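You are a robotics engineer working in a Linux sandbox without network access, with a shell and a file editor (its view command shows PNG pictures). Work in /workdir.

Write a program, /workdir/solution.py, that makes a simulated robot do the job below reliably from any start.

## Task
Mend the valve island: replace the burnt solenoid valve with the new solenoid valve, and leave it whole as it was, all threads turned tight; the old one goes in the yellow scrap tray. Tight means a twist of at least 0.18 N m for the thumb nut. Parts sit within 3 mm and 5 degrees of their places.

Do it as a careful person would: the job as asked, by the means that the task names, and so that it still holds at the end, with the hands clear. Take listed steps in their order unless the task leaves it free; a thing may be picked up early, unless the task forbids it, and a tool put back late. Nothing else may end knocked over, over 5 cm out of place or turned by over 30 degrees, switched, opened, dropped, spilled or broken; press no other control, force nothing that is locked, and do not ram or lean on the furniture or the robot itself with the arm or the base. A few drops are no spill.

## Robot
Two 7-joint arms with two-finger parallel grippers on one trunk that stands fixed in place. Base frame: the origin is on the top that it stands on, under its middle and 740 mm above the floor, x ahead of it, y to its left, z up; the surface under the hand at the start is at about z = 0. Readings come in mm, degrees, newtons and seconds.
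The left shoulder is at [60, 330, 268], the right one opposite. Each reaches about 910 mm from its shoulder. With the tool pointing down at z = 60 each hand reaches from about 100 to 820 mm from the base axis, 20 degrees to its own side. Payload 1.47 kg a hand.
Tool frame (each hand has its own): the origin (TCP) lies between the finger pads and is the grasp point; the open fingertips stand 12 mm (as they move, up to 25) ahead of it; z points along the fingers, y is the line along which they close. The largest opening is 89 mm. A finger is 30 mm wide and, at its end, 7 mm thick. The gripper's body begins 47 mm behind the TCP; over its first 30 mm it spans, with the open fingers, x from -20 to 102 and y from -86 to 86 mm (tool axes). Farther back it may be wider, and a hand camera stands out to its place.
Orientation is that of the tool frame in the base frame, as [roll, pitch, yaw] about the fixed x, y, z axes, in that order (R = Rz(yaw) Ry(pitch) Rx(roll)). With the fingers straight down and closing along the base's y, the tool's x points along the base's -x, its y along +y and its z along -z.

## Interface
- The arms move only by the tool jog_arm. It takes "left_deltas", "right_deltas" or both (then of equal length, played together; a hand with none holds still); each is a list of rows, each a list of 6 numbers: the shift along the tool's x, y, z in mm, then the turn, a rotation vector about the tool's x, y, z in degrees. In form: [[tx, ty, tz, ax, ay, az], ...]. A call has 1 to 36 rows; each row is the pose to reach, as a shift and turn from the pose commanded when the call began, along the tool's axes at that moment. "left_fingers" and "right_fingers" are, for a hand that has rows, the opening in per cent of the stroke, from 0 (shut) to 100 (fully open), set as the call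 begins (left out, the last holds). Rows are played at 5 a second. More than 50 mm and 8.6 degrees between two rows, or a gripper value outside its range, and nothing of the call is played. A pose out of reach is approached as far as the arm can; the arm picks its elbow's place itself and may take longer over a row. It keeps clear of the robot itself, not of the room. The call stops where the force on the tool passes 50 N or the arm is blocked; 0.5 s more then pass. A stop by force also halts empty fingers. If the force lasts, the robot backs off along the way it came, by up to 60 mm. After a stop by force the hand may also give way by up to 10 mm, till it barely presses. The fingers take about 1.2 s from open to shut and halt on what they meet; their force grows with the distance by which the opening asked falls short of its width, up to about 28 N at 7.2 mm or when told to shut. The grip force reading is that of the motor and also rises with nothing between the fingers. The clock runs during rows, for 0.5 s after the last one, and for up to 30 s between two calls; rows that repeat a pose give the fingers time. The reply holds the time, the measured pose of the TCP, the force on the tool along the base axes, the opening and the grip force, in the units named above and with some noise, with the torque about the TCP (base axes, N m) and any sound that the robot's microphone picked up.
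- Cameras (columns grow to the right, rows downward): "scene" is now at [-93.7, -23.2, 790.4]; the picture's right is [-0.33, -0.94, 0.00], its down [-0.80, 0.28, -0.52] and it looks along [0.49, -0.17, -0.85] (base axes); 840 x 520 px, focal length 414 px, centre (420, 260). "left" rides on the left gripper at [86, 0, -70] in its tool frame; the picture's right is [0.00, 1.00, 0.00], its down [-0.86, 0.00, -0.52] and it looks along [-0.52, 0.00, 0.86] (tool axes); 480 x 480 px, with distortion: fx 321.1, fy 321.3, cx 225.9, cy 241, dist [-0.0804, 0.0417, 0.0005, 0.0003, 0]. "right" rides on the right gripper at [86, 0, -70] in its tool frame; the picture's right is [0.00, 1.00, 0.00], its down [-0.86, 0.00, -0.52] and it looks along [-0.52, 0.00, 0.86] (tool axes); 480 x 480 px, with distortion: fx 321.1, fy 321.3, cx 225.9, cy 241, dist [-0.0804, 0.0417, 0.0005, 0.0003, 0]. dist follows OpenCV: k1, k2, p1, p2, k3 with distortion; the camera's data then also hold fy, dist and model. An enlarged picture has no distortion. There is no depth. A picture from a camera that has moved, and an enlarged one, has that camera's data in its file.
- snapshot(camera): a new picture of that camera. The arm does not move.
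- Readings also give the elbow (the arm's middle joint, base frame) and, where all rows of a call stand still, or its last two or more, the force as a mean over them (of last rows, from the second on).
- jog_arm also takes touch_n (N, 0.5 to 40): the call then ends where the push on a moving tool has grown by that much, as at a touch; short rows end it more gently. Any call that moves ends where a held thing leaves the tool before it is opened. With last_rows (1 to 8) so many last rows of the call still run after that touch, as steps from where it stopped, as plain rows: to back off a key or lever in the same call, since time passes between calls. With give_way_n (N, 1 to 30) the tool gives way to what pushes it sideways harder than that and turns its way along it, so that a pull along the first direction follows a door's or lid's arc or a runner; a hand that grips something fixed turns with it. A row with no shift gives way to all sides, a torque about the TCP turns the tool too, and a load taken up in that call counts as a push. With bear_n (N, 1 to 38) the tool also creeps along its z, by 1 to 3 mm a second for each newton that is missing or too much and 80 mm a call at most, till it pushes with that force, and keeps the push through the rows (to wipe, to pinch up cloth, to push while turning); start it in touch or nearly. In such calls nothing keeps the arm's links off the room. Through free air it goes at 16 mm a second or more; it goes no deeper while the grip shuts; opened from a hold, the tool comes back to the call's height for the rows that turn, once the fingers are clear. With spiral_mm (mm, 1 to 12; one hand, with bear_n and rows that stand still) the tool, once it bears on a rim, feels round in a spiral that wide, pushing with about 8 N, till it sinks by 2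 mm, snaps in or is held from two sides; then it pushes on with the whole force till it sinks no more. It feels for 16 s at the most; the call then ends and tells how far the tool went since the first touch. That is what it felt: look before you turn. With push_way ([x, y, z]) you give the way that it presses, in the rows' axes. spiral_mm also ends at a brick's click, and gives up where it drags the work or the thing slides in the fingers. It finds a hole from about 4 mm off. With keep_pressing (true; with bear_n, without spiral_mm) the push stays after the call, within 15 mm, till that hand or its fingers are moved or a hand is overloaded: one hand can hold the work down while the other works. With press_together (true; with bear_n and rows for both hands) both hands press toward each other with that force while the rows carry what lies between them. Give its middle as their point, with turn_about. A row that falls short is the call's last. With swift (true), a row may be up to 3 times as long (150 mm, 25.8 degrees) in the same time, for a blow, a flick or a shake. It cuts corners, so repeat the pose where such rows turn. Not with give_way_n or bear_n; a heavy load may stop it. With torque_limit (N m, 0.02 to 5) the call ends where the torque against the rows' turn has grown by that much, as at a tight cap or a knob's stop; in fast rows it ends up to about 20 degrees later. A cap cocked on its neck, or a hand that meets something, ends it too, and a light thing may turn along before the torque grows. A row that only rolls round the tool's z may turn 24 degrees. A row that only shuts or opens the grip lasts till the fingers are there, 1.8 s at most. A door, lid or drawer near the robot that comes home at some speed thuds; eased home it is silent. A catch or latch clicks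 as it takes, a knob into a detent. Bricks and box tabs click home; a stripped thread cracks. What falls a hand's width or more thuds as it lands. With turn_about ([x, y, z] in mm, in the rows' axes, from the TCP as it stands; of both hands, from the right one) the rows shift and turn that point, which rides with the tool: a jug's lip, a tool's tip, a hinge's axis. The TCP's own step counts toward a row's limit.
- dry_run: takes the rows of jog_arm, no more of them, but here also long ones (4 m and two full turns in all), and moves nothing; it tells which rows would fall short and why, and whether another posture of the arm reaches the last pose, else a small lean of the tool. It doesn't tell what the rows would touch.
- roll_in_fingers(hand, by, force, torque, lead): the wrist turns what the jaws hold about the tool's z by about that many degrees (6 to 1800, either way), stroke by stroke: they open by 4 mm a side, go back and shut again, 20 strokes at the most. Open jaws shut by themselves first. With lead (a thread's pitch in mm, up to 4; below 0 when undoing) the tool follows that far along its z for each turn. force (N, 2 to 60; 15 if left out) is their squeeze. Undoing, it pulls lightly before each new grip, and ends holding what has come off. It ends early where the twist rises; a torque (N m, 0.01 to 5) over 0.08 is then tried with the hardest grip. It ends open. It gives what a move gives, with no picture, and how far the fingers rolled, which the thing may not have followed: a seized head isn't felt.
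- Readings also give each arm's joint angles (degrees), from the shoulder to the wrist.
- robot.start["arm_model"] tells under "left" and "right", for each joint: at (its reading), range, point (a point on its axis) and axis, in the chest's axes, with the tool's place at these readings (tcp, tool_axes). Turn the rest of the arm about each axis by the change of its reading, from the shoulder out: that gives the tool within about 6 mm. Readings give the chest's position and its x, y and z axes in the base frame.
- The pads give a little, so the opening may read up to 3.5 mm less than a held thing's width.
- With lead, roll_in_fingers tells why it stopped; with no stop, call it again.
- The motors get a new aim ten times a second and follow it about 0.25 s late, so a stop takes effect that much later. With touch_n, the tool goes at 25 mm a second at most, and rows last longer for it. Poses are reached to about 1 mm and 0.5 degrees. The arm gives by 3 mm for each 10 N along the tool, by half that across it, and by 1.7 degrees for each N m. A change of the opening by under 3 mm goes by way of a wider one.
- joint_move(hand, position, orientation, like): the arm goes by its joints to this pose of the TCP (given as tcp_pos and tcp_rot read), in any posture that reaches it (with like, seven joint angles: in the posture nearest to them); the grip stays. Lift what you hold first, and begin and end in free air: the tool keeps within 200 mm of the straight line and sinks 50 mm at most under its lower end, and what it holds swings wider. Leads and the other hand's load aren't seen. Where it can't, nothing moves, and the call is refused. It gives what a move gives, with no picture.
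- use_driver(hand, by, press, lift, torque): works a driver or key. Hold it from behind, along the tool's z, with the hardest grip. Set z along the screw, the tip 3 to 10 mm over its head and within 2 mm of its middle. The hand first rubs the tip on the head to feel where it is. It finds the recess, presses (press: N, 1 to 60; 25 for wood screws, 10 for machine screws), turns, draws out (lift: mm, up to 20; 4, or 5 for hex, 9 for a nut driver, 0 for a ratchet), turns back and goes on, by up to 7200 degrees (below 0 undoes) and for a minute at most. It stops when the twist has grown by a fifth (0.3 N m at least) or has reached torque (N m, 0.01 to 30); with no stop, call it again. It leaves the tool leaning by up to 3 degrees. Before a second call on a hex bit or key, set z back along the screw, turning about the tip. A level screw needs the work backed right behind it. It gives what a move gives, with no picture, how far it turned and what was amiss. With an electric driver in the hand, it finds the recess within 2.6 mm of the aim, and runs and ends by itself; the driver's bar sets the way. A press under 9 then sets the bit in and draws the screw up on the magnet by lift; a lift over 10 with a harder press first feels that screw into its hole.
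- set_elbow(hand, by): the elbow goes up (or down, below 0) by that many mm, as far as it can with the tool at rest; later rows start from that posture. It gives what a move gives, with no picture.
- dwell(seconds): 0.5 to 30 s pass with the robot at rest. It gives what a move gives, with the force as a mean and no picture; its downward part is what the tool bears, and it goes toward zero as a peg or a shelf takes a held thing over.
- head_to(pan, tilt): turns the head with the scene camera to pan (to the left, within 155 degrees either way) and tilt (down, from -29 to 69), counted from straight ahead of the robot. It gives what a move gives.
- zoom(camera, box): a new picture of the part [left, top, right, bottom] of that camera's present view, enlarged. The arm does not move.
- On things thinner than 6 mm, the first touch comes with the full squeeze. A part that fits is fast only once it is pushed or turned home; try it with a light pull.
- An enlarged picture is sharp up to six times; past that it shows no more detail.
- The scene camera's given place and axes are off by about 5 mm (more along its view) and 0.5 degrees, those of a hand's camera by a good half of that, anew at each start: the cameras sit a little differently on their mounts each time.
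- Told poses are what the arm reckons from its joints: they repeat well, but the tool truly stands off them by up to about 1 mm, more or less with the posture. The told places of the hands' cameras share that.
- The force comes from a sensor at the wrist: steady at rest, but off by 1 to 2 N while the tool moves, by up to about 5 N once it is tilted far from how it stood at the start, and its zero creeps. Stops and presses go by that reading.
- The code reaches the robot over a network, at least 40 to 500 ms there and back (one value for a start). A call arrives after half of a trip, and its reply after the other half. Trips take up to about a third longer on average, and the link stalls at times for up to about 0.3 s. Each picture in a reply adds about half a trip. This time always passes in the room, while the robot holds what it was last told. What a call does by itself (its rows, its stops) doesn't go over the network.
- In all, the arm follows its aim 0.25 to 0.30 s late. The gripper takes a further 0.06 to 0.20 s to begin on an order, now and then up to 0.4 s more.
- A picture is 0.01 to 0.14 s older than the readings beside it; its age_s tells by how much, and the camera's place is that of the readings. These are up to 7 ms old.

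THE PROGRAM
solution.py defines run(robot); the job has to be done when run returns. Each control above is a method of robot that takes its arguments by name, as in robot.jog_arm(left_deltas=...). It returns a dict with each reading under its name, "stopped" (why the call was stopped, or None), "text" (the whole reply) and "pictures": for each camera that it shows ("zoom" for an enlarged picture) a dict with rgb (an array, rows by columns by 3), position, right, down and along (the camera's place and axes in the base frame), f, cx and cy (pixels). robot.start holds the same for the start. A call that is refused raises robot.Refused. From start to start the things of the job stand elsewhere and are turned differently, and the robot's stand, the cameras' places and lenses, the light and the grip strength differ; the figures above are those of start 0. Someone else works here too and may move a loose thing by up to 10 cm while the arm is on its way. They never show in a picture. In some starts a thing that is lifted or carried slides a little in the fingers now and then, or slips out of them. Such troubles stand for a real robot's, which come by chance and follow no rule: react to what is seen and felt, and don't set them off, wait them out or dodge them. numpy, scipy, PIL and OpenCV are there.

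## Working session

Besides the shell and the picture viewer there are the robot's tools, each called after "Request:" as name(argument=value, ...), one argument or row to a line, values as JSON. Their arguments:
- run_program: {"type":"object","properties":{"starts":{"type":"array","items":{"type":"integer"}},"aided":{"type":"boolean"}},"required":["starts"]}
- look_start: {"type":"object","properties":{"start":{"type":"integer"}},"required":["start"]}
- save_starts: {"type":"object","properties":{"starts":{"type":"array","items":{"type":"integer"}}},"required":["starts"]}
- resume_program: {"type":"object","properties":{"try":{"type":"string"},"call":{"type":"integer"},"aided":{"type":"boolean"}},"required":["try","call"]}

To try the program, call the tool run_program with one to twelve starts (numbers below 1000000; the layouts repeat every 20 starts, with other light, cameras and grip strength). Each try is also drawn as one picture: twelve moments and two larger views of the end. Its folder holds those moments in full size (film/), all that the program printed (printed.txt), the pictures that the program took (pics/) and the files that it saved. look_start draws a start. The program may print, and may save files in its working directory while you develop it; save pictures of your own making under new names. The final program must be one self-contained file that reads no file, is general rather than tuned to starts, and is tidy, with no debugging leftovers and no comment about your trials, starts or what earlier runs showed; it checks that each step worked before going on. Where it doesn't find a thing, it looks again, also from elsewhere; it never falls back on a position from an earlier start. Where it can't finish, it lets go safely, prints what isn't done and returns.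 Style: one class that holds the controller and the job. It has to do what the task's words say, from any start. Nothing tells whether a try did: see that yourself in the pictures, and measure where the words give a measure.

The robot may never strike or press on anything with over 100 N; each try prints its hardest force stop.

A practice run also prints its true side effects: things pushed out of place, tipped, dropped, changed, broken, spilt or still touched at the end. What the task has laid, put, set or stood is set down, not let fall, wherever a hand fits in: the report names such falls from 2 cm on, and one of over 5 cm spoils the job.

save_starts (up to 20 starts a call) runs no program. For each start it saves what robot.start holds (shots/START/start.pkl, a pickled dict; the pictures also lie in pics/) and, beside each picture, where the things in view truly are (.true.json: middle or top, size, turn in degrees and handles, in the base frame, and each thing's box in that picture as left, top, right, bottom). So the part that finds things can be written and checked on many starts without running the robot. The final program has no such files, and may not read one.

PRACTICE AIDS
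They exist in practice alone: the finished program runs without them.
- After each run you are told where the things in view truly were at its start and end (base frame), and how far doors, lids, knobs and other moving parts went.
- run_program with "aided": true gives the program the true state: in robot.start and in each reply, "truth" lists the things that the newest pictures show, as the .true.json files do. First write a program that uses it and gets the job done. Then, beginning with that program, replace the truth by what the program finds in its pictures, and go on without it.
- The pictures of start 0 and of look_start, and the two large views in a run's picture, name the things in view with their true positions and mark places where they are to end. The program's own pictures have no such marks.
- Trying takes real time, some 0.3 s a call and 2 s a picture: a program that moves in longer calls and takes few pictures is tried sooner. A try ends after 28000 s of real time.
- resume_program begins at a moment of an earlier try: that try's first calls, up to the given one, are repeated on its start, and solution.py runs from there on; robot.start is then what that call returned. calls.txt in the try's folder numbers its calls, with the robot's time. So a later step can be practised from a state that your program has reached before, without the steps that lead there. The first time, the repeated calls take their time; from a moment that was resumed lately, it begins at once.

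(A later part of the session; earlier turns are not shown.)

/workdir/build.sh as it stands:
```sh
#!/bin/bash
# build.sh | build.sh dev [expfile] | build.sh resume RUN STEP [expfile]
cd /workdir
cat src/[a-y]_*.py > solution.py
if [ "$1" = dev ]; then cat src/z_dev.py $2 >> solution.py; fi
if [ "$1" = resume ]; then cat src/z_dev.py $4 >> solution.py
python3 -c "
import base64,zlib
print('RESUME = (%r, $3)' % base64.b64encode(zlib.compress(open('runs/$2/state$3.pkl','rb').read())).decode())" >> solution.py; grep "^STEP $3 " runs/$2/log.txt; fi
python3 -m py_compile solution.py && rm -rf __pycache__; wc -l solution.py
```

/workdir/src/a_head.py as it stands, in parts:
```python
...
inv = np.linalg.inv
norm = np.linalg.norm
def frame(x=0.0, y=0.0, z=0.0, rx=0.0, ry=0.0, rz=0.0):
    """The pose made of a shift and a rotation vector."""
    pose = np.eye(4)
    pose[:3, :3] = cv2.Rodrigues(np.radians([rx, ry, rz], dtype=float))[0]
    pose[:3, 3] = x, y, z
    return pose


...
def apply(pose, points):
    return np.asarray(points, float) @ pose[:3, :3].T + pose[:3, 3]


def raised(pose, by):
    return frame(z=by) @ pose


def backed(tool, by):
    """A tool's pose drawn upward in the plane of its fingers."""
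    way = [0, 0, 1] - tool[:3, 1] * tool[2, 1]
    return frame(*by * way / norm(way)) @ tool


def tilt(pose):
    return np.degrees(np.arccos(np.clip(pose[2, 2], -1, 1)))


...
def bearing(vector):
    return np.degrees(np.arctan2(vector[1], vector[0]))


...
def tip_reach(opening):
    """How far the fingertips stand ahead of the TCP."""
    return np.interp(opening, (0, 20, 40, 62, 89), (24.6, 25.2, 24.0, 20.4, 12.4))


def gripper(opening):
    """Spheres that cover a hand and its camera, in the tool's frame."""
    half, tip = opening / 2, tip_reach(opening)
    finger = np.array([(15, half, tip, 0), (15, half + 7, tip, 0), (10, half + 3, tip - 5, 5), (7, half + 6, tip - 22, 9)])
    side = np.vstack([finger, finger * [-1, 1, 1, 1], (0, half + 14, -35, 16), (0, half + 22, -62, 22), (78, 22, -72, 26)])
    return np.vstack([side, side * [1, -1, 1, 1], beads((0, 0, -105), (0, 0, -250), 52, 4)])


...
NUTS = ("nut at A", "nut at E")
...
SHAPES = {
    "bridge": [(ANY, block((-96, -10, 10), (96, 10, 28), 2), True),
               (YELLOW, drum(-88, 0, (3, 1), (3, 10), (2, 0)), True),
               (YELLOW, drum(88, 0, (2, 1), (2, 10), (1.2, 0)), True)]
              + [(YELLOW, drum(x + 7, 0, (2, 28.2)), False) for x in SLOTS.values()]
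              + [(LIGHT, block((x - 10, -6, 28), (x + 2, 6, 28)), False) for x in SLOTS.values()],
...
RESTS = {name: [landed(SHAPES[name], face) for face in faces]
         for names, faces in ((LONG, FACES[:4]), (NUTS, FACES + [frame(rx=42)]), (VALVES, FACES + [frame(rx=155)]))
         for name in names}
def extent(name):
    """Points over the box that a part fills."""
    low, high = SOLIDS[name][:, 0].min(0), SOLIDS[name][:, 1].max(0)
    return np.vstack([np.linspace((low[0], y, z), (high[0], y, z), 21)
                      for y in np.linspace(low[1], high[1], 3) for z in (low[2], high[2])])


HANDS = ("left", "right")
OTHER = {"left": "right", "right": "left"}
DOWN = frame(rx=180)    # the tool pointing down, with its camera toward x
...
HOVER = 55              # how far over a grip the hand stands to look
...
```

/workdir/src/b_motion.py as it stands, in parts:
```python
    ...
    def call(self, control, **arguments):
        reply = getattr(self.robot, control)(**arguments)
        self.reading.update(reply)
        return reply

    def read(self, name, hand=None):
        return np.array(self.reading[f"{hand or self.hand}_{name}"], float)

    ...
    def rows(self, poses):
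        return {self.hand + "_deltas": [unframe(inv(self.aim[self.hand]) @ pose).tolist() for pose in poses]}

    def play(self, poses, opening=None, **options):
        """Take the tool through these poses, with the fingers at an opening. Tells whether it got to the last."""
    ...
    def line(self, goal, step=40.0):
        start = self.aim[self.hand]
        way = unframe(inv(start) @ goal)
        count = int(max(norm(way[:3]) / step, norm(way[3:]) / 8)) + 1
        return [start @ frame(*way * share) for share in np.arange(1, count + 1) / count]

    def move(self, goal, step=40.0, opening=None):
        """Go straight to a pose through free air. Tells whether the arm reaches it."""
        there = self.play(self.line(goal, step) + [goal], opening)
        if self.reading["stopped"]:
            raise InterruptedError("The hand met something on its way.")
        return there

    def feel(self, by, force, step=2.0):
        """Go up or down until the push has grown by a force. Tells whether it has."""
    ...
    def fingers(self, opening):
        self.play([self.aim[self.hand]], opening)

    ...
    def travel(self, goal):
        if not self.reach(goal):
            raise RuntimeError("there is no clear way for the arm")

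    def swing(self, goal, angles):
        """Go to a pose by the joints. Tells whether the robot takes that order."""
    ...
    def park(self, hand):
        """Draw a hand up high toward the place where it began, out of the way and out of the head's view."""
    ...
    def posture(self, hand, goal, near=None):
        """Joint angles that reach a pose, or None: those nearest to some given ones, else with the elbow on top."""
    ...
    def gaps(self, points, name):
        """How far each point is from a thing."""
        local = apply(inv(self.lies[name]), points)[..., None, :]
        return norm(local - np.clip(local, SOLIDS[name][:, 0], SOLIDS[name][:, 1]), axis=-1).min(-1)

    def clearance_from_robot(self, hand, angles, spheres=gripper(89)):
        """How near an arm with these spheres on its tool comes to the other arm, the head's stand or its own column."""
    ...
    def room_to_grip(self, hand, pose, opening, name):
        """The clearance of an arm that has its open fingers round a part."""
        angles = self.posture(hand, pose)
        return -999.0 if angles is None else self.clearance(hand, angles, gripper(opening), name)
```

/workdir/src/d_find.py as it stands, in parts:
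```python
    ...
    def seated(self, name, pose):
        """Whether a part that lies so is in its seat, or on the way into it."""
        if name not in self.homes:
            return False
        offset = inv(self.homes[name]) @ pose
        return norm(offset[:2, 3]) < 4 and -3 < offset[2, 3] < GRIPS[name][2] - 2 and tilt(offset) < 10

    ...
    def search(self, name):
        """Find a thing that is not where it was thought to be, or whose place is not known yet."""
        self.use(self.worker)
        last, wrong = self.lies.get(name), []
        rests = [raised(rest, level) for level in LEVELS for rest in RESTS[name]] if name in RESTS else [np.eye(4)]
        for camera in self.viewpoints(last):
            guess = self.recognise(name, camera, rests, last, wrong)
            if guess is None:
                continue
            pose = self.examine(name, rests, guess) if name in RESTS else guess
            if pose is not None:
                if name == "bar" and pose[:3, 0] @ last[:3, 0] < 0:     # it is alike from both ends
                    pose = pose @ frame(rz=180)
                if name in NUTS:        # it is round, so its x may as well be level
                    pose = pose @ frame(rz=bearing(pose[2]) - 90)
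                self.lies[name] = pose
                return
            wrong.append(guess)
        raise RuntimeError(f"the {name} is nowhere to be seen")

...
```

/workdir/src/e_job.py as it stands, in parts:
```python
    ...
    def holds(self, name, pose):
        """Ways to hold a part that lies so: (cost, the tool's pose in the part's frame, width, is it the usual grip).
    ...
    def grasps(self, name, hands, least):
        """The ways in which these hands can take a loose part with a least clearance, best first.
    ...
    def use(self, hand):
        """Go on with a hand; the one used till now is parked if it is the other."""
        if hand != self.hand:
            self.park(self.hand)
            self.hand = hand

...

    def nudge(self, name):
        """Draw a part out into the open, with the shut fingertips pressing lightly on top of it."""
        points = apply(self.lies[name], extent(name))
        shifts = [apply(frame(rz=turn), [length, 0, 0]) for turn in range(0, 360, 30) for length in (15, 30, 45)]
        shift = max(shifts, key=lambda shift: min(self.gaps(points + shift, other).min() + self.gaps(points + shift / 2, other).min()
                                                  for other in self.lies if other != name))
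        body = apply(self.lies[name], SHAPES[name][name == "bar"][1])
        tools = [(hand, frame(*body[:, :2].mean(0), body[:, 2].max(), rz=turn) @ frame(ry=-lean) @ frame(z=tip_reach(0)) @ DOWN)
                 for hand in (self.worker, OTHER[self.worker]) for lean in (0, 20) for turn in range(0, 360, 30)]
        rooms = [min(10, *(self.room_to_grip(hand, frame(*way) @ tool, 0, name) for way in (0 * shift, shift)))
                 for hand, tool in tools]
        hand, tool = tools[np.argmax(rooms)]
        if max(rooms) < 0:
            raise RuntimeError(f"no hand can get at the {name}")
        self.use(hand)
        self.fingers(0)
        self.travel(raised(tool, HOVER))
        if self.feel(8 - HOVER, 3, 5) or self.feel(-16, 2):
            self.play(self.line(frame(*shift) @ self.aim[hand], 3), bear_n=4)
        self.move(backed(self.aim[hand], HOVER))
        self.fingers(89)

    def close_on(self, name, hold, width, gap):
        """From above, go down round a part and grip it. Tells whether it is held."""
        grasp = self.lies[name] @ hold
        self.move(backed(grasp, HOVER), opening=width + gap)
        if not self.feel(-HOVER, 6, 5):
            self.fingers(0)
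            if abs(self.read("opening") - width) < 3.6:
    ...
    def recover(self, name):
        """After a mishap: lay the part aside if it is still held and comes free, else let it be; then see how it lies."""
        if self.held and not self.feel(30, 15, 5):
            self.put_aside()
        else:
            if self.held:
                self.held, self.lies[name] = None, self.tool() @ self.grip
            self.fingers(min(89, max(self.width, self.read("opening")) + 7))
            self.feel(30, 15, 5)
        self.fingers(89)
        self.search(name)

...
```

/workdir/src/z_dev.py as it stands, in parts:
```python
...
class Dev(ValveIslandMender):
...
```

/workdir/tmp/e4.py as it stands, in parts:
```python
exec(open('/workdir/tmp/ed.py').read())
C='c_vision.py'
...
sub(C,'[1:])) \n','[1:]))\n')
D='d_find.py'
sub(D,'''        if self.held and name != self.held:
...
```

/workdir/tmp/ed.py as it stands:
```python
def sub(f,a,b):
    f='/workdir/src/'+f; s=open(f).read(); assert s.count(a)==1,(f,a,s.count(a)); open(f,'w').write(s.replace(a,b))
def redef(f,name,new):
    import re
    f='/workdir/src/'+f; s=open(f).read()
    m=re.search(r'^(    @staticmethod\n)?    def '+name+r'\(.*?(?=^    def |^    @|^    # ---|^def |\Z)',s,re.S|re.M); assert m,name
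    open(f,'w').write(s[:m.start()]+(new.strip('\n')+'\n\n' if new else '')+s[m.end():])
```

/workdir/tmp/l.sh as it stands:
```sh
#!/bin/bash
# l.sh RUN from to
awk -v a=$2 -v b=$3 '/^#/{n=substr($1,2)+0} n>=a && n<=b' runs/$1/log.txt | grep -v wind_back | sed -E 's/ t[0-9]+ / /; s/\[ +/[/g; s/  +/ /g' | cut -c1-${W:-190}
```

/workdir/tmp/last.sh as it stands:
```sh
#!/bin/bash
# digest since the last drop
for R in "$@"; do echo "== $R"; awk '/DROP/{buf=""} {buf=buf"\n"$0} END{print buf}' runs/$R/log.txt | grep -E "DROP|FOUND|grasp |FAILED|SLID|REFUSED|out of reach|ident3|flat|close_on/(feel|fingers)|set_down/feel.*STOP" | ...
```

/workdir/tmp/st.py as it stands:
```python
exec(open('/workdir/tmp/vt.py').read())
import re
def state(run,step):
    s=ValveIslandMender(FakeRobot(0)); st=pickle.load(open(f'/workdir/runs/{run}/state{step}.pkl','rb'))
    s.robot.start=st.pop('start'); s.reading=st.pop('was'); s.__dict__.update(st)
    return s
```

Request:
run_program(
  starts=[9,4,6,7,8,10,11],
  aided=true,
)

```text
start 9: the program ran to its end; ended at 1130 s after 511 calls; force stops 0; side effects: none; picture: runs/029_start9/film.png
truly, at the start (base frame, mm): clamp bar middle [274.0, -108.0, 69.0], turned -45.0 degrees; solenoid valve middle [238.0, -54.0, 50.0], turned -45.0 degrees; solenoid valve middle [260.0, -76.0, 50.0], turned -45.0 degrees; solenoid valve middle [283.0, -99.0, 50.0], turned -45.0 degrees; new solenoid valve middle [35.0, 177.0, 25.0], turned 70.0 degrees; solenoid valve middle [328.0, -144.0, 50.0], turned -45.0 degrees; thumb nut middle [195.0, -28.0, 72.0], turned -45.0 degrees; thumb nut middle [354.0, -187.0, 72.0], turned -45.0 degrees; contact bridge middle [295.0, -87.0, 78.0], turned -45.0 degrees; burnt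 solenoid valve middle [305.0, -122.0, 50.0], turned -45.0 degrees; yellow scrap tray top [502.0, -304.0, 4.0], turned -45.0 degrees; leaflet middle [468.0, 69.0, 133.0], turned -41.0 degrees; scrap tray middle [502.0, -304.0, 15.0], turned -45.0 degrees
truly, at the end (base frame, mm): clamp bar middle [274.0, -107.0, 69.0], turned -45.0 degrees; solenoid valve middle [238.0, -54.0, 50.0], turned -45.0 degrees; solenoid valve middle [260.0, -76.0, 50.0], turned -45.0 degrees; solenoid valve middle [283.0, -99.0, 50.0], turned -45.0 degrees; new solenoid valve middle [306.0, -122.0, 50.0], turned -45.0 degrees; solenoid valve middle [328.0, -144.0, 50.0], turned -45.0 degrees; thumb nut middle [195.0, -28.0, 72.0], turned -75.0 degrees; thumb nut middle [354.0, -187.0, 72.0], turned -63.0 degrees; contact bridge middle [295.0, -87.0, 78.0], turned -45.0 degrees; burnt solenoid valve middle [503.0, -304.0, 29.0], turned 135.0 degrees; yellow scrap tray top [502.0, -304.0, 4.0], turned -45.0 degrees; leaflet middle [468.0, 69.0, 133.0], turned -41.0 degrees; valve holder middle [99.0, 99.0, 8.0], turned -45.0 degrees; scrap tray middle [502.0, -304.0, 15.0], turned -45.0 degrees
drop 1 bridge
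The bridge slipped out of the fingers.
drop 8 bar
The bar slipped out of the fingers.
drop 9 nut at A
The nut at A slipped out of the fingers.

start 4: the program ran to its end; ended at 834 s after 398 calls; force stops 0; side effects: none; picture: runs/029_start4/film.png
truly, at the start (base frame, mm): clamp bar middle [345.0, -178.0, 69.0], turned -45.0 degrees; solenoid valve middle [308.0, -124.0, 50.0], turned -45.0 degrees; solenoid valve middle [331.0, -147.0, 50.0], turned -45.0 degrees; solenoid valve middle [354.0, -170.0, 50.0], turned -45.0 degrees; new solenoid valve middle [221.0, 115.0, 25.0], turned -151.0 degrees; solenoid valve middle [399.0, -215.0, 50.0], turned -45.0 degrees; thumb nut middle [266.0, -99.0, 72.0], turned -45.0 degrees; thumb nut middle [424.0, -257.0, 72.0], turned -45.0 degrees; contact bridge middle [366.0, -158.0, 78.0], turned -45.0 degrees; burnt solenoid valve middle [376.0, -192.0, 50.0], turned -45.0 degrees; yellow scrap tray top [573.0, -375.0, 4.0], turned -45.0 degrees; leaflet middle [498.0, 44.0, 133.0], turned -46.0 degrees; scrap tray middle [573.0, -375.0, 15.0], turned -45.0 degrees; valve holder middle [170.0, 28.0, 8.0], turned -45.0 degrees
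truly, at the end (base frame, mm): clamp bar middle [296.0, -327.0, 11.0], turned -45.0 degrees; solenoid valve middle [308.0, -124.0, 50.0], turned -45.0 degrees; solenoid valve middle [331.0, -147.0, 50.0], turned -45.0 degrees; solenoid valve middle [353.0, -170.0, 50.0], turned -45.0 degrees; new solenoid valve middle [221.0, 115.0, 25.0], turned -151.0 degrees; solenoid valve middle [399.0, -215.0, 50.0], turned -45.0 degrees; thumb nut middle [367.0, -594.0, 8.0], turned -113.0 degrees; thumb nut middle [473.0, -318.0, 8.0], turned -111.0 degrees; contact bridge middle [268.0, -254.0, 10.0], turned -43.0 degrees; burnt solenoid valve middle [274.0, -201.0, 10.0], turned 55.0 degrees; yellow scrap tray top [573.0, -375.0, 4.0], turned -45.0 degrees; valve holder middle [170.0, 28.0, 8.0], turned -45.0 degrees; leaflet middle [498.0, 44.0, 133.0], turned -46.0 degrees; scrap tray middle [573.0, -375.0, 15.0], turned -45.0 degrees
drop 1 bridge
The bridge slipped out of the fingers.
drop 2 nut at A
The nut at A slipped out of the fingers.
drop 6 burnt valve
The burnt valve slipped out of the fingers.
Stopped: no hand can get at the burnt valve. Not done: put the burnt valve in the tray; plug the new valve in; lay the clamp bar on; tighten the nut at A; tighten the nut at E; plug the contact bridge on.

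start 6: the program ran to its end; ended at 263 s after 107 calls; force stops 0; side effects: none; picture: runs/029_start6/film.png
truly, at the start (base frame, mm): clamp bar middle [345.0, -108.0, 69.0], turned -45.0 degrees; solenoid valve middle [308.0, -54.0, 50.0], turned -45.0 degrees; solenoid valve middle [331.0, -76.0, 50.0], turned -45.0 degrees; solenoid valve middle [354.0, -99.0, 50.0], turned -45.0 degrees; new solenoid valve middle [267.0, -149.0, 25.0], turned 14.0 degrees; solenoid valve middle [399.0, -144.0, 50.0], turned -45.0 degrees; thumb nut middle [266.0, -28.0, 72.0], turned -45.0 degrees; thumb nut middle [424.0, -187.0, 72.0], turned -45.0 degrees; contact bridge middle [366.0, -87.0, 78.0], turned -45.0 degrees; burnt solenoid valve middle [376.0, -122.0, 50.0], turned -45.0 degrees; yellow scrap tray top [573.0, -304.0, 4.0], turned -45.0 degrees; leaflet middle [533.0, 40.0, 133.0], turned -46.0 degrees; valve holder middle [170.0, 99.0, 8.0], turned -45.0 degrees; scrap tray middle [573.0, -304.0, 15.0], turned -45.0 degrees
truly, at the end (base frame, mm): clamp bar middle [345.0, -108.0, 69.0], turned -45.0 degrees; solenoid valve middle [308.0, -54.0, 50.0], turned -45.0 degrees; solenoid valve middle [331.0, -76.0, 50.0], turned -45.0 degrees; solenoid valve middle [354.0, -99.0, 50.0], turned -45.0 degrees; new solenoid valve middle [267.0, -149.0, 25.0], turned 14.0 degrees; solenoid valve middle [399.0, -144.0, 50.0], turned -45.0 degrees; thumb nut middle [-42.0, -67.0, 8.0], turned -140.0 degrees; thumb nut middle [424.0, -187.0, 72.0], turned -45.0 degrees; contact bridge middle [390.0, -292.0, 14.0], turned -45.0 degrees; burnt solenoid valve middle [376.0, -122.0, 50.0], turned -45.0 degrees; yellow scrap tray top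 [573.0, -304.0, 4.0], turned -45.0 degrees; valve holder middle [170.0, 99.0, 8.0], turned -45.0 degrees
drop 1 bridge
The bridge slipped out of the fingers.
drop 2 nut at A
The nut at A slipped out of the fingers.
Stopped: no hand can get at the nut at A. Not done: take the nut at A off; take the nut at E off; take the clamp bar off; find the burnt valve; put the burnt valve in the tray; plug the new valve in; lay the clamp bar on; tighten the nut at A; tighten the nut at E; plug the contact bridge on.

start 7: the program ran to its end; ended at 1309 s after 554 calls; force stops 0; side effects: none; picture: runs/029_start7/film.png
truly, at the start (base frame, mm): clamp bar middle [368.0, -220.0, 69.0], turned -90.0 degrees; solenoid valve middle [380.0, -156.0, 50.0], turned -90.0 degrees; solenoid valve middle [380.0, -188.0, 50.0], turned -90.0 degrees; solenoid valve middle [380.0, -220.0, 50.0], turned -90.0 degrees; new solenoid valve middle [277.0, -83.0, 25.0], turned -32.0 degrees; solenoid valve middle [380.0, -284.0, 50.0], turned -90.0 degrees; thumb nut middle [368.0, -108.0, 72.0], turned -90.0 degrees; thumb nut middle [368.0, -332.0, 72.0], turned -90.0 degrees; contact bridge middle [397.0, -220.0, 78.0], turned -90.0 degrees; burnt solenoid valve middle [380.0, -252.0, 50.0], turned -90.0 degrees; yellow scrap tray top [390.0, -520.0, 4.0], turned -90.0 degrees; valve holder middle [390.0, 50.0, 8.0], turned -90.0 degrees; leaflet middle [629.0, -117.0, 133.0], turned -98.0 degrees; scrap tray middle [390.0, -520.0, 15.0], turned -90.0 degrees
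truly, at the end (base frame, mm): clamp bar middle [368.0, -219.0, 69.0], turned -90.0 degrees; solenoid valve middle [380.0, -156.0, 50.0], turned -90.0 degrees; solenoid valve middle [380.0, -188.0, 50.0], turned -90.0 degrees; solenoid valve middle [380.0, -220.0, 50.0], turned -90.0 degrees; new solenoid valve middle [380.0, -252.0, 50.0], turned -90.0 degrees; solenoid valve middle [380.0, -284.0, 50.0], turned -90.0 degrees; thumb nut middle [368.0, -108.0, 72.0], turned 7.0 degrees; thumb nut middle [368.0, -332.0, 72.0], turned -1.0 degrees; contact bridge middle [397.0, -220.0, 78.0], turned -90.0 degrees; burnt solenoid valve middle [390.0, -521.0, 29.0], turned -90.0 degrees; yellow scrap tray top [390.0, -520.0, 4.0], turned -90.0 degrees; leaflet middle [629.0, -117.0, 133.0], turned -98.0 degrees; valve holder middle [390.0, 50.0, 8.0], turned -90.0 degrees; scrap tray middle [390.0, -520.0, 15.0], turned -90.0 degrees
drop 1 bridge
The bridge slipped out of the fingers.
drop 2 nut at A
The nut at A slipped out of the fingers.
drop 3 nut at E
The nut at E slipped out of the fingers.
drop 4 bar
The bar slipped out of the fingers.
drop 11 bridge
The bridge slipped out of the fingers.
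The bridge slipped out of the fingers.

start 8: the program ran to its end; ended at 209 s after 91 calls; force stops 0; side effects: none; picture: runs/029_start8/film.png
truly, at the start (base frame, mm): clamp bar middle [274.0, -108.0, 69.0], turned -45.0 degrees; solenoid valve middle [238.0, -54.0, 50.0], turned -45.0 degrees; solenoid valve middle [260.0, -76.0, 50.0], turned -45.0 degrees; solenoid valve middle [283.0, -99.0, 50.0], turned -45.0 degrees; new solenoid valve middle [222.0, 107.0, 25.0], turned 153.0 degrees; solenoid valve middle [328.0, -144.0, 50.0], turned -45.0 degrees; thumb nut middle [195.0, -28.0, 72.0], turned -45.0 degrees; thumb nut middle [354.0, -187.0, 72.0], turned -45.0 degrees; contact bridge middle [295.0, -87.0, 78.0], turned -45.0 degrees; burnt solenoid valve middle [305.0, -122.0, 50.0], turned -45.0 degrees; yellow scrap tray top [502.0, -304.0, 4.0], turned -45.0 degrees; leaflet middle [523.0, 9.0, 133.0], turned -49.0 degrees; scrap tray middle [502.0, -304.0, 15.0], turned -45.0 degrees
truly, at the end (base frame, mm): clamp bar middle [274.0, -108.0, 69.0], turned -45.0 degrees; solenoid valve middle [238.0, -54.0, 50.0], turned -45.0 degrees; solenoid valve middle [260.0, -76.0, 50.0], turned -45.0 degrees; solenoid valve middle [283.0, -99.0, 50.0], turned -45.0 degrees; solenoid valve middle [328.0, -144.0, 50.0], turned -45.0 degrees; thumb nut middle [53.0, 36.0, 12.0], turned -90.0 degrees; thumb nut middle [354.0, -187.0, 72.0], turned -45.0 degrees; contact bridge middle [183.0, -128.0, 14.0], turned -44.0 degrees; burnt solenoid valve middle [305.0, -122.0, 50.0], turned -45.0 degrees; valve holder middle [99.0, 99.0, 8.0], turned -45.0 degrees
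drop 1 bridge
The bridge slipped out of the fingers.
drop 2 nut at A
The nut at A slipped out of the fingers.
Stopped: no hand can get at the nut at A. Not done: take the nut at A off; take the nut at E off; take the clamp bar off; find the burnt valve; put the burnt valve in the tray; plug the new valve in; lay the clamp bar on; tighten the nut at A; tighten the nut at E; plug the contact bridge on.

start 10: the program ran to its end; ended at 932 s after 464 calls; force stops 0; side effects: none; picture: runs/029_start10/film.png
truly, at the start (base frame, mm): clamp bar middle [274.0, -108.0, 69.0], turned -45.0 degrees; solenoid valve middle [238.0, -54.0, 50.0], turned -45.0 degrees; solenoid valve middle [260.0, -76.0, 50.0], turned -45.0 degrees; solenoid valve middle [283.0, -99.0, 50.0], turned -45.0 degrees; new solenoid valve middle [143.0, -84.0, 25.0], turned -6.0 degrees; solenoid valve middle [328.0, -144.0, 50.0], turned -45.0 degrees; thumb nut middle [195.0, -28.0, 72.0], turned -45.0 degrees; thumb nut middle [354.0, -187.0, 72.0], turned -45.0 degrees; contact bridge middle [295.0, -87.0, 78.0], turned -45.0 degrees; burnt solenoid valve middle [305.0, -122.0, 50.0], turned -45.0 degrees; yellow scrap tray top [502.0, -304.0, 4.0], turned -45.0 degrees; leaflet middle [469.0, 59.0, 133.0], turned -39.0 degrees; scrap tray middle [502.0, -304.0, 15.0], turned -45.0 degrees
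truly, at the end (base frame, mm): clamp bar middle [274.0, -108.0, 69.0], turned -45.0 degrees; solenoid valve middle [238.0, -54.0, 50.0], turned -45.0 degrees; solenoid valve middle [260.0, -76.0, 50.0], turned -45.0 degrees; solenoid valve middle [283.0, -99.0, 50.0], turned -45.0 degrees; new solenoid valve middle [143.0, -87.0, 25.0], turned -3.0 degrees; solenoid valve middle [328.0, -144.0, 50.0], turned -45.0 degrees; thumb nut middle [374.0, -601.0, 8.0], turned 107.0 degrees; thumb nut middle [354.0, -187.0, 72.0], turned -45.0 degrees; contact bridge middle [268.0, -213.0, 14.0], turned -45.0 degrees; burnt solenoid valve middle [305.0, -122.0, 50.0], turned -45.0 degrees; yellow scrap tray top [502.0, -304.0, 4.0], turned -45.0 degrees; scrap tray middle [502.0, -304.0, 15.0], turned -45.0 degrees
drop 2 nut at A
The nut at A slipped out of the fingers.
Stopped: the nut at A cannot be carried. Not done: take the nut at A off; take the nut at E off; take the clamp bar off; find the burnt valve; put the burnt valve in the tray; plug the new valve in; lay the clamp bar on; tighten the nut at A; tighten the nut at E; plug the contact bridge on.

start 11: the program ran to its end; ended at 1974 s after 749 calls; force stops 0; side effects: none; picture: runs/029_start11/film.png
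truly, at the start (base frame, mm): clamp bar middle [274.0, -108.0, 69.0], turned -45.0 degrees; solenoid valve middle [238.0, -54.0, 50.0], turned -45.0 degrees; solenoid valve middle [260.0, -76.0, 50.0], turned -45.0 degrees; solenoid valve middle [283.0, -99.0, 50.0], turned -45.0 degrees; new solenoid valve middle [212.0, 98.0, 25.0], turned 29.0 degrees; solenoid valve middle [328.0, -144.0, 50.0], turned -45.0 degrees; thumb nut middle [195.0, -28.0, 72.0], turned -45.0 degrees; thumb nut middle [354.0, -187.0, 72.0], turned -45.0 degrees; contact bridge middle [295.0, -87.0, 78.0], turned -45.0 degrees; burnt solenoid valve middle [305.0, -122.0, 50.0], turned -45.0 degrees; yellow scrap tray top [502.0, -304.0, 4.0], turned -45.0 degrees; leaflet middle [492.0, 54.0, 133.0], turned -43.0 degrees; scrap tray middle [502.0, -304.0, 15.0], turned -45.0 degrees; valve holder middle [99.0, 99.0, 8.0], turned -45.0 degrees
truly, at the end (base frame, mm): clamp bar middle [275.0, -108.0, 69.0], turned -45.0 degrees; solenoid valve middle [238.0, -54.0, 50.0], turned -45.0 degrees; solenoid valve middle [260.0, -76.0, 50.0], turned -45.0 degrees; solenoid valve middle [283.0, -99.0, 50.0], turned -45.0 degrees; new solenoid valve middle [306.0, -122.0, 50.0], turned -45.0 degrees; solenoid valve middle [328.0, -144.0, 50.0], turned -45.0 degrees; thumb nut middle [195.0, -28.0, 72.0], turned -67.0 degrees; thumb nut middle [354.0, -187.0, 72.0], turned -63.0 degrees; contact bridge middle [295.0, -87.0, 79.0], turned -45.0 degrees; burnt solenoid valve middle [501.0, -304.0, 29.0], turned 135.0 degrees; yellow scrap tray top [502.0, -304.0, 4.0], turned -45.0 degrees; leaflet middle [496.0, 59.0, 133.0], turned -44.0 degrees; valve holder middle [95.0, 94.0, 8.0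], turned -44.0 degrees; scrap tray middle [502.0, -304.0, 15.0], turned -45.0 degrees
drop 1 bridge
The bridge slipped out of the fingers.
drop 4 bar
The bar slipped out of the fingers.
drop 7 new valve
The new valve slipped out of the fingers.
drop 8 bar
The bar slipped out of the fingers.
```

```bash
cd /workdir; N=14 tmp/last.sh 029_start4 029_start6 029_start8; N=40 tmp/last.sh 029_start10
```

```text
== 029_start4
 DROP burnt valve at [92.1 32.8 104.9] z[-0.01 -0. 1. ]
 ident3 burnt valve 0.70 err[0.8 0.3 -0. ] truetilt90
 FOUND burnt valve [-39.5 -42.7 10. ] z[0.24 -0.97 0. ]
 grasp burnt valve NONE
FAILED RuntimeError('no hand can get at the burnt valve') go:1514 <lambda>:1396 carry:1553 carry:1226 pick:1068 nudge:1029
== 029_start6
 DROP nut at A at [-130.9 1.6 92.8] z[-0. -0. 1.]
 FOUND nut at A [-291.4 -230.1 12.6] z[-0.55 -0.84 0. ]
 grasp nut at A NONE
FAILED RuntimeError('no hand can get at the nut at A') go:1514 <lambda>:1392 carry:1553 carry:1226 pick:1068 nudge:1029
== 029_start8
 DROP nut at A at [-189.9 1.8 67.1] z[-0. -0. 1.]
 FOUND nut at A [-251.4 -49.8 12.6] z[-0.71 -0.7 0. ]
 grasp nut at A NONE
FAILED RuntimeError('no hand can get at the nut at A') go:1514 <lambda>:1392 carry:1553 carry:1226 pick:1068 nudge:1029
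== 029_start10
 DROP nut at A at [-167.3 11.5 79.2] z[-0.02 -0.02 1. ]
 ident3 nut at A 0.86 err[-0.6 0.9 -0.5] truetilt180
 FOUND nut at A [-160.7 -90.4 15. ] z[0. 0. -1.]
 grasp nut at A right hold[0. 3. -11.4] z[-0. 0. 1.] y[-1. -0. -0.] w25 gap22 fit False
 flat nut at A 0.80 err[-0.4 1.1 -0.5] truetilt180
#87 close_on/feel r {'touch_n': 6} [-157.4 -89.2 26. ] h17.2 t0.1 op46.8 
#88 close_on/fingers r {'fingers': 0} [-157.5 -89.1 26. ] h17.2 t0.1 op25.2 
#97 rearrange/set_down/feel r {'touch_n': 3} [414.2 -258.8 26.2] h0.1 t0.1 op25.2 held[-1. 0. -0.] tilt180 STOP10 force 
 ident3 nut at A 0.77 err[0.9 0.4 -0.5] truetilt180
 FOUND nut at A [410.4 -258.6 15. ] z[-0. 0. -1.]
 grasp nut at A right hold[-9. -0. -11.4] z[0. 0. 1.] y[0. 1. -0.] w25 gap22 fit False
 flat nut at A 0.75 err[0.6 -0.2 -0.5] truetilt180
#112 close_on/feel r {'touch_n': 6} [412.2 -250.5 26.5] h-105.2 t0.1 op47.3 
#113 close_on/fingers r {'fingers': 0} [412.2 -250.5 26.6] h-105.2 t0.1 op26.0 
#120 rearrange/set_down/feel r {'touch_n': 3} [420.7 -267.5 26.7] h90.0 t0.1 op26.0 held[-1. -1. -0.] tilt180 STOP9 force 
 ident3 nut at A 0.78 err[1. 0.6 -0.5] truetilt180
 FOUND nut at A [421.1 -259. 15. ] z[0. 0. -1.]
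 grasp nut at A right hold[-0. 9. -11.4] z[0. 0. 1.] y[1. 0. -0.] w25 gap22 fit False
 flat nut at A 0.76 err[0.6 -0.2 -0.5] truetilt180
#135 close_on/feel r {'touch_n': 6} [423.1 -251.1 26.3] h-104.6 t0.0 op46.8 
#136 close_on/fingers r {'fingers': 0} [422.9 -251.1 26.3] h-104.6 t0.1 op25.2 
#143 rearrange/set_down/feel r {'touch_n': 3} [402.1 -258.3 26.3] h-0.1 t0.2 op25.2 held[-1. -0. -0.] tilt180 STOP9 force 
 ident3 nut at A 0.79 err[1. -0.5 -0.5] truetilt180
 FOUND nut at A [410.5 -258. 15. ] z[-0. -0. -1.]
 grasp nut at A right hold[-9. -0. -11.4] z[0. 0. 1.] y[0. 1. -0.] w25 gap22 fit False
 flat nut at A 0.77 err[1.5 -1. -0.5] truetilt180
#158 close_on/feel r {'touch_n': 6} [401.6 -258.5 26.8] h-0.8 t0.1 op47.3 
#159 close_on/fingers r {'fingers': 0} [401.6 -258.4 26.9] h-0.8 t0.1 op24.8 
#166 rearrange/set_down/feel r {'touch_n': 3} [411.4 -277.9 26.9] h89.8 t0.1 op24.8 held[-0. -1. -1.] tilt180 STOP10 force 
 ident3 nut at A 0.81 err[0.2 0.1 -0.5] truetilt180
 FOUND nut at A [411.1 -268.7 15. ] z[0. 0. -1.]
 grasp nut at A right hold[-0. 9. -11.4] z[0. 0. 1.] y[1. 0. -0.] w25 gap22 fit False
 flat nut at A 0.77 err[-0.3 -0.4 -0.5] truetilt180
#181 close_on/feel r {'touch_n': 6} [416.7 -262.3 26. ] h-133.6 t0.0 op46.8 
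#182 close_on/fingers r {'fingers': 0} [416.8 -262.5 26.2] h-133.6 t0.0 op24.8 
#189 rearrange/set_down/feel r {'touch_n': 3} [412.1 -258. 26.2] h-0.3 t0.1 op24.8 held[-2. -1. -1.] tilt180 STOP10 force 
 ident3 nut at A 0.79 err[1. -0.5 -0.5] truetilt180
 FOUND nut at A [420.4 -258. 15. ] z[0. -0. -1.]
 grasp nut at A right hold[-9. -0. -11.4] z[0. 0. 1.] y[0. 1. -0.] w25 gap22 fit False
 flat nut at A 0.80 err[1.6 -0.2 -0.5] truetilt180
```

```bash
cd /workdir && cat > tmp/t25.py <<'EOF'
exec(open('/workdir/tmp/t23.py').read().split("if __name__")[0])
s=state('029_start10',99); s.__class__=Sim
name=NUTS[0]; print(s.held, name in s.lies)
pose=s.lies[name]; print((inv(s.island)@pose).round(2))
H=sorted(s.holds(name,pose),key=lambda h:h[0]); print(len(H))
for c,hold,w,u in H[:14]:
    T=pose@hold
    print(round(c,1),hold[:3,3].round(1),hold[:3,2].round(2),'lean',round(180-tilt(T)),'h',round(bearing(T[:3,0])), [round(s.room_to_grip(h,T,w+10,name)) for h in HANDS], round(s.room_to_grip('right',backed(T,HOVER),89,name)))
import itertools
for g in itertools.islice(s.grasps(name,HANDS,0),8): print(g[0],g[1][:3,3].round(1),g[1][:3,2].round(2),g[2:])
EOF
python3 tmp/t25.py; tmp/l.sh 029_start10 96 113 | cut -c1-170
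```

```text
None True
[[  -0.52    0.85    0.    420.99]
 [   0.85    0.52    0.   -278.52]
 [   0.      0.     -1.     15.  ]
 [   0.      0.      0.      1.  ]]
152
39.1 [-19.1  -0.  -11.9] [0.87 0.   0.5 ] lean 60 h 76 [-999, -999] -999
39.1 [ -0.   19.1 -11.9] [ 0.   -0.87  0.5 ] lean 60 h 166 [-999, -999] -999
39.1 [ 19.1   0.  -11.9] [-0.87 -0.    0.5 ] lean 60 h -104 [-999, -999] -999
39.1 [  0.  -19.1 -11.9] [-0.    0.87  0.5 ] lean 60 h -14 [-999, -999] -999
50.6 [ -0.    9.  -11.4] [0. 0. 1.] lean 0 h 166 [-999, -999] -999
50.6 [  9.    0.  -11.4] [0. 0. 1.] lean 0 h -104 [-999, 191] 198
50.6 [  6.    0.  -11.4] [0. 0. 1.] lean 0 h -104 [-999, 193] 201
50.6 [  3.    0.  -11.4] [0. 0. 1.] lean 0 h -104 [-999, 196] 203
50.6 [ -0.    0.  -11.4] [0. 0. 1.] lean 0 h -104 [-999, 198] 206
50.6 [ -3.   -0.  -11.4] [0. 0. 1.] lean 0 h -104 [-999, 201] 209
50.6 [ -6.   -0.  -11.4] [0. 0. 1.] lean 0 h -104 [-999, 203] 212
50.6 [ -9.   -0.  -11.4] [0. 0. 1.] lean 0 h -104 [-999, 206] 215
50.6 [  0.    9.  -11.4] [-0.  0.  1.] lean 0 h -14 [-999, 175] 175
50.6 [ -9.   -0.  -11.4] [0. 0. 1.] lean 0 h 76 [-999, 145] 173
right [ -9.   -0.  -11.4] [0. 0. 1.] (np.float64(25.199999999999996), 22, False)
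right [ -6.   -0.  -11.4] [0. 0. 1.] (np.float64(25.199999999999996), 22, False)
right [ -3.   -0.  -11.4] [0. 0. 1.] (np.float64(25.199999999999996), 22, False)
right [  0.   -0.  -11.4] [0. 0. 1.] (np.float64(25.199999999999996), 22, False)
right [  3.   -0.  -11.4] [0. 0. 1.] (np.float64(25.199999999999996), 22, False)
right [  6.   -0.  -11.4] [0. 0. 1.] (np.float64(25.199999999999996), 22, False)
right [  9.   -0.  -11.4] [0. 0. 1.] (np.float64(25.199999999999996), 22, False)
right [  9.    0.  -11.4] [0. 0. 1.] (np.float64(25.199999999999996), 22, False)
#96 rearrange/put_aside/set_down/feel r {'touch_n': 5} [414.3 -258.8 40.1] h0.1 t0.1 F[-0.1 -0.1 0. ] Tz0.0 op25.2 held[-2. 0. -0.] tilt180 
#97 rearrange/put_aside/set_down/feel r {'touch_n': 3} [414.2 -258.8 26.2] h0.1 t0.1 F[-0.3 -0.3 0.7] Tz0.01 op25.2 held[-1. 0. -0.] tilt180 STOP10 force 
#98 rearrange/put_aside/set_down/release/fingers r {'fingers': 42.0} [414.2 -258.8 26.1] h0.1 t0.1 F[0.1 -0.1 0.1] Tz0.01 op37.2 
#99 rearrange/put_aside/set_down/release/move r [413.4 -258.5 81.2] h0.1 t0.0 F[0.2 -0.1 0. ] Tz-0.01 op37.2 
#100 rearrange/search/viewpoints/reach/swing r [371.1 -263.8 233.9] h7.2 t10.2 F[0.1 -0.2 0.1] Tz0.0 op37.2 
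#101 rearrange/search/recognise/look right [0, 0, 480, 480]
#102 rearrange/search/recognise/look right [166, 95, 279, 209]
 ident1 nut at A 0.85 d[-0.4 0.1 15. -25.8 -178.1 -0. ] at [411.1 -258.7 0. ] x[-0.18 -0.98 0. ] z[0. 0. 1.] err[1.6 0.3 -0.5] truetilt180
#103 rearrange/search/examine/reach/swing r [439.1 -255.3 157.7] h7.1 t10.2 F[0. 0. 0.1] Tz0.0 op37.2 
#104 rearrange/search/examine/look right [170, 132, 274, 237]
#105 rearrange/search/examine/reach/swing r [393.8 -236.3 157.4] h127.0 t10.1 F[0.1 -0.1 0.3] Tz0.0 op37.2 
#106 rearrange/search/examine/look right [171, 133, 276, 237]
#107 rearrange/search/examine/reach/swing r [400.4 -284.9 158. ] h-113.0 t10.0 F[-0.1 0.4 0. ] Tz-0.01 op37.2 
#108 rearrange/search/examine/look right [171, 133, 275, 237]
 ident3 nut at A 0.77 d[0. -0.7 15. 179.8 -9. -0. ] at [410.4 -258.6 15. ] x[-0.28 -0.96 0. ] z[-0. 0. -1.] err[0.9 0.4 -0.5] truetilt180
 FOUND nut at A [410.4 -258.6 15. ] x[-0.28 -0.96 0. ] z[-0. 0. -1.]
 cpu 4.5
#109 pick/approach/reach/swing r [413.1 -249.6 81.5] h-106.1 t0.2 F[0.1 0.1 0.4] Tz0.01 op37.2 
 grasp nut at A right hold[-9. -0. -11.4] z[0. 0. 1.] y[0. 1. -0.] w25 gap22 fit False
#110 pick/look right [147, 144, 298, 294]
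 flat nut at A 0.75 d[0.6 0.2 0. 0. 0. -1.2] at [410. -259.1 15. ] x[-0.26 -0.97 0. ] z[-0. 0. -1.] err[0.6 -0.2 -0.5] truetilt180
#111 pick/close_on/move r {'fingers': 53.11} [412. -250.3 81. ] h-105.2 t0.1 F[0.2 -0.2 0.1] Tz0.01 op47.3 
#112 pick/close_on/feel r {'touch_n': 6} [412.2 -250.5 26.5] h-105.2 t0.1 F[0.1 -0.1 0.2] Tz0.0 op47.3 
#113 pick/close_on/fingers r {'fingers': 0} [412.2 -250.5 26.6] h-105.2 t0.1 F[-0.1 -0.2 0.4] Tz0.0 op26.0 
```

```bash
cd /workdir && cat > tmp/e1.py <<'EOF'
exec(open('/workdir/tmp/ed.py').read())
sub('d_find.py','''                if name in NUTS:        # it is round, so its x may as well be level
                    pose = pose @ frame(rz=bearing(pose[2]) - 90)
''','''                if name in NUTS:        # it is round, so its x may as well be level, or stay as it was
                    way = np.cross(pose[:3, 2], (0, 0, 1)) if abs(pose[2, 2]) < 0.9 else last[:3, 0]
                    pose = pose @ frame(rz=bearing(way @ pose[:3, :3]))
''')
EOF
python3 tmp/e1.py; cat > tmp/t25.py <<'EOF'
exec(open('/workdir/tmp/t23.py').read().split("if __name__")[0])
for run,name in (('029_start4','burnt valve'),('029_start6',NUTS[0]),('029_start8',NUTS[0])):
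    s=state(run,99); s.__class__=Sim
    print(run,{k:(inv(s.island)@p)[:3,3].round().tolist() for k,p in s.lies.items() if 'valve ' not in k})
    body = apply(s.lies[name], SHAPES[name][name == "bar"][1])
    print(apply(inv(s.island),body.mean(0)), body.mean(0))
    for hand in HANDS:
      for lean in (0,20,40,55):
        tools=[frame(*body[:, :2].mean(0), body[:, 2].max(), rz=turn) @ frame(ry=-lean) @ frame(z=tip_reach(0)) @ DOWN for turn in range(0,360,30)]
        print(hand,lean,[round(s.room_to_grip(hand,t,0,name)) for t in tools])
EOF
python3 tmp/t25.py
```

```text
029_start4 {'manifold': [0.0, -0.0, 0.0], 'leaflet': [-57.0, 172.0, 0.0], 'new valve': [-300.0, 116.0, 0.0], 'tray': [301.0, 24.0, 0.0], 'bridge': [-0.0, -80.0, -0.0], 'nut at A': [311.0, -279.0, 0.0], 'nut at E': [190.0, -8.0, 0.0], 'bar': [71.0, -139.0, 0.0], 'burnt valve': [-39.0, -43.0, 10.0]}
[-34.46 -63.35  10.  ] [ 276.51 -198.48   10.  ]
left 0 [-66, -66, -66, -999, -999, -66, -66, -66, -66, -66, -66, -66]
left 20 [-41, -52, -36, -999, -999, -999, -54, -27, -16, -6, -15, -31]
left 40 [-5, -25, -999, -999, -999, -999, -13, -7, -7, -13, -999, -8]
left 55 [-17, -70, -999, -999, -999, -999, -27, -32, -32, -999, -999, -999]
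right 0 [-5, -5, -5, -5, -4, -4, -999, -999, -999, -5, -4, -4]
right 20 [-999, -999, -999, -5, -4, -999, -999, -999, -999, -999, -3, -4]
right 40 [-999, -999, -999, -999, -999, -999, -999, -999, -999, -999, -999, -999]
right 55 [-999, -999, -999, -999, -999, -999, -999, -999, -999, -999, -999, -999]
029_start6 {'manifold': [0.0, 0.0, 0.0], 'bar': [0.0, 0.0, 58.0], 'nut at E': [112.0, 0.0, 64.0], 'leaflet': [22.0, 146.0, 0.0], 'new valve': [-26.0, -87.0, -0.0], 'tray': [310.0, 24.0, -0.0], 'bridge': [161.0, -99.0, 0.0], 'nut at A': [-291.0, -230.0, 13.0]}
[-296.66 -238.08   12.6 ] [-33.2  -66.15  12.6 ]
left 0 [-62, -62, -999, -999, -62, -62, -62, -62, -62, -62, -62, -62]
left 20 [-40, -999, -999, -999, -999, -71, -68, -46, -57, -52, -33, -44]
left 40 [-999, -999, -999, -999, -999, -999, -65, -56, -999, -999, -28, -13]
left 55 [-999, -999, -999, -999, -999, -999, -999, -999, -999, -999, -999, -999]
right 0 [-19, -51, -56, -58, -22, -22, -19, -18, -18, -999, -999, -22]
right 20 [-23, -35, -28, -35, -999, -12, -30, -46, -999, -999, -999, -999]
right 40 [-999, -999, -999, -999, -999, -999, -999, -999, -999, -999, -999, -999]
right 55 [-999, -999, -999, -999, -999, -999, -999, -999, -999, -999, -999, -999]
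029_start8 {'manifold': [-0.0, -0.0, 0.0], 'bar': [-0.0, -0.0, 58.0], 'nut at E': [112.0, 0.0, 64.0], 'leaflet': [85.0, 168.0, 0.0], 'new valve': [-191.0, 117.0, 0.0], 'tray': [303.0, 19.0, 0.0], 'bridge': [-50.0, -79.0, 0.0], 'nut at A': [-251.0, -50.0, 13.0]}
[-258.12  -56.46   12.6 ] [51.72 35.21 12.6 ]
left 0 [-47, -47, -999, -999, -999, -47, -47, -52, -53, -47, -47, -47]
left 20 [-52, -999, -999, -999, -999, -999, -70, -67, -51, -999, -32, -39]
left 40 [-999, -999, -999, -999, -999, -999, -999, -999, -999, -999, -999, -999]
left 55 [-999, -999, -999, -999, -999, -999, -999, -999, -999, -999, -999, -999]
right 0 [-27, -27, -27, -28, -33, -30, -46, -52, -999, -999, -999, -30]
right 20 [-52, -64, -57, -43, -26, -29, -41, -999, -999, -999, -999, -999]
right 40 [-999, -999, -999, -33, -999, -18, -999, -999, -999, -999, -999, -999]
right 55 [-999, -999, -999, -32, -999, -999, -999, -999, -999, -999, -999, -999]
```

```bash
cd /workdir && cat > tmp/e1.py <<'EOF'
exec(open('/workdir/tmp/ed.py').read())
redef('e_job.py','nudge','''
    def nudge(self, name):
        """Draw a part out into the open, with the shut fingertips pressing lightly on top of it."""
        def openness(shift):
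            points = apply(self.lies[name], extent(name)) + shift
            return min([norm(points[:, :2], axis=1).min() - 100]
                       + [self.gaps(points, other).min() for other in self.lies if other != name])

        shifts = [apply(frame(rz=turn), [length, 0, 0]) for turn in range(0, 360, 30) for length in (15, 30, 45)]
        shift = max(shifts, key=lambda shift: openness(shift) + openness(shift / 2))
        body = apply(self.lies[name], SHAPES[name][name == "bar"][1])
        top = frame(*body[:, :2].mean(0), body[:, 2].max())
        tools = [(hand, top @ frame(rz=turn) @ frame(ry=-lean) @ frame(z=tip_reach(0)) @ DOWN)
                 for hand in (self.worker, OTHER[self.worker]) for lean in (0, 20, 40) for turn in range(0, 360, 30)]
        rooms = [min(10, *(self.room_to_grip(hand, frame(*way) @ tool, 0, name) for way in (0 * shift, shift)))
                 for hand, tool in tools]
        hand, tool = tools[np.argmax(rooms)]
        if max(rooms) < 0:
            raise RuntimeError(f"no hand can get at the {name}")
        self.use(hand)
        self.fingers(0)
        self.travel(raised(tool, HOVER))
        if self.feel(8 - HOVER, 3, 5) or self.feel(-16, 2):
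            self.play(self.line(frame(*shift) @ self.aim[hand], 3), bear_n=4)
        self.move(backed(self.aim[hand], HOVER))
        self.fingers(89)
''')
sub('e_job.py','''        self.fingers(89)
        self.search(name)

    def carry''','''        self.fingers(89)
        self.search(name)
        points = apply(self.lies[name], extent(name))
        for other in [other for other in RESTS if other != name and other in self.lies]:
            if not self.seated(other, self.lies[other]) and self.gaps(points, other).min() < 20:
                self.search(other)

    def carry''')
sub('e_job.py','''        """After a mishap: lay the part aside if it is still held and comes free, else let it be; then see how it lies."""''',
'''        """After a mishap: lay the part aside if it is still held and comes free, else let it be.

        Then see how it lies, and the loose parts next to it, which it may have hit.
        """''')
EOF
python3 tmp/e1.py; cat > tmp/x_stand.py <<'EOF'

def run(robot):
    s = Dev(robot)
    for h in HANDS: s.park(h)
    s.lies = {}
    for hand, dirs in (("right", (-115, -60, 0, 35)), ("left", (35, 90))):
        s.hand = hand
        home = s.aim[hand].copy()
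        for d in dirs:
            for lean, hd in ((0, 0), (0, 90), (0, -90), (20, 180), (-20, 0), (35, 180)):
                def T(r, z): return frame(rz=d) @ frame(r, 0, z, rz=hd) @ frame(ry=-lean) @ frame(z=20) @ DOWN
                a = s.posture(hand, T(170, 120))
                if a is None or not s.swing(T(170, 120), a): continue
                s.move(T(170, 60))
                rs = list(range(160, 39, -10))
                txt = s.call("dry_run", **s.rows([T(170, 10)] + [T(r, 10) for r in rs]))["text"]
                m = re.search(r"fall short: row (\d+)[^(]*\(row \d+: ([^;]*)", txt)
                r = ([170] + rs)[int(m.group(1)) - 1] + 10 if m else 40
                b = s.posture(hand, T(r, 10), a)
                print(hand[0], d, lean, hd, "ok to r", r, "model", None if b is None else round(s.clearance_from_robot(hand, b, gripper(89))), m.group(2)[4:40] if m else "")
                s.move(T(170, 200))
        s.swing(home, s.posture(hand, home, np.array(robot.start[hand + "_joint angles"])))
EOF
./build.sh dev tmp/x_stand.py
```

```text
1574 solution.py
```

Request:
run_program(
  starts=[7],
  aided=true,
)

```text
start 7: the program crashed; ended at 12 s after 5 calls; force stops 0; side effects: none; picture: runs/030_start7/film.png
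truly, at the start (base frame, mm): clamp bar middle [368.0, -220.0, 69.0], turned -90.0 degrees; solenoid valve middle [380.0, -156.0, 50.0], turned -90.0 degrees; solenoid valve middle [380.0, -188.0, 50.0], turned -90.0 degrees; solenoid valve middle [380.0, -220.0, 50.0], turned -90.0 degrees; new solenoid valve middle [277.0, -83.0, 25.0], turned -32.0 degrees; solenoid valve middle [380.0, -284.0, 50.0], turned -90.0 degrees; thumb nut middle [368.0, -108.0, 72.0], turned -90.0 degrees; thumb nut middle [368.0, -332.0, 72.0], turned -90.0 degrees; contact bridge middle [397.0, -220.0, 78.0], turned -90.0 degrees; burnt solenoid valve middle [380.0, -252.0, 50.0], turned -90.0 degrees; yellow scrap tray top [390.0, -520.0, 4.0], turned -90.0 degrees; valve holder middle [390.0, 50.0, 8.0], turned -90.0 degrees; leaflet middle [629.0, -117.0, 133.0], turned -98.0 degrees; scrap tray middle [390.0, -520.0, 15.0], turned -90.0 degrees
truly, at the end (base frame, mm): clamp bar middle [368.0, -220.0, 69.0], turned -90.0 degrees; solenoid valve middle [380.0, -156.0, 50.0], turned -90.0 degrees; solenoid valve middle [380.0, -188.0, 50.0], turned -90.0 degrees; solenoid valve middle [380.0, -220.0, 50.0], turned -90.0 degrees; new solenoid valve middle [277.0, -83.0, 25.0], turned -32.0 degrees; solenoid valve middle [380.0, -284.0, 50.0], turned -90.0 degrees; thumb nut middle [368.0, -108.0, 72.0], turned -90.0 degrees; thumb nut middle [368.0, -332.0, 72.0], turned -90.0 degrees; contact bridge middle [397.0, -220.0, 78.0], turned -90.0 degrees; burnt solenoid valve middle [380.0, -252.0, 50.0], turned -90.0 degrees; yellow scrap tray top [390.0, -520.0, 4.0], turned -90.0 degrees
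Traceback (most recent call last):
  File "solution.py", line 1568, in run
    txt = s.call("dry_run", **s.rows([T(170, 10)] + [T(r, 10) for r in rs]))["text"]
          ~~~~~~^^^^^^^^^^^^^^^^^^^^^^^^^^^^^^^^^^^^^^^^^^^^^^^^^^^^^^^^^^^^
  File "solution.py", line 1476, in call
    s.log.write(f"#{s.n} t{r['clock']:.0f} {who} {s.hand[0]} {o or ''} {s.loc(s.tool())} F{(s.island[:3, :3].T @ s.read('ft_force')).round(1)} Tz{s.read('ft_torque')[2]} op{s.read('opening')} {extra[:170]}\n")
                           ~^^^^^^^^^
KeyError: 'clock'
```

```bash
cd /workdir && sed -i 's/s.call("dry_run", \*\*s.rows/robot.dry_run(**s.rows/' tmp/x_stand.py && ./build.sh dev tmp/x_stand.py
```

```text
1574 solution.py
```

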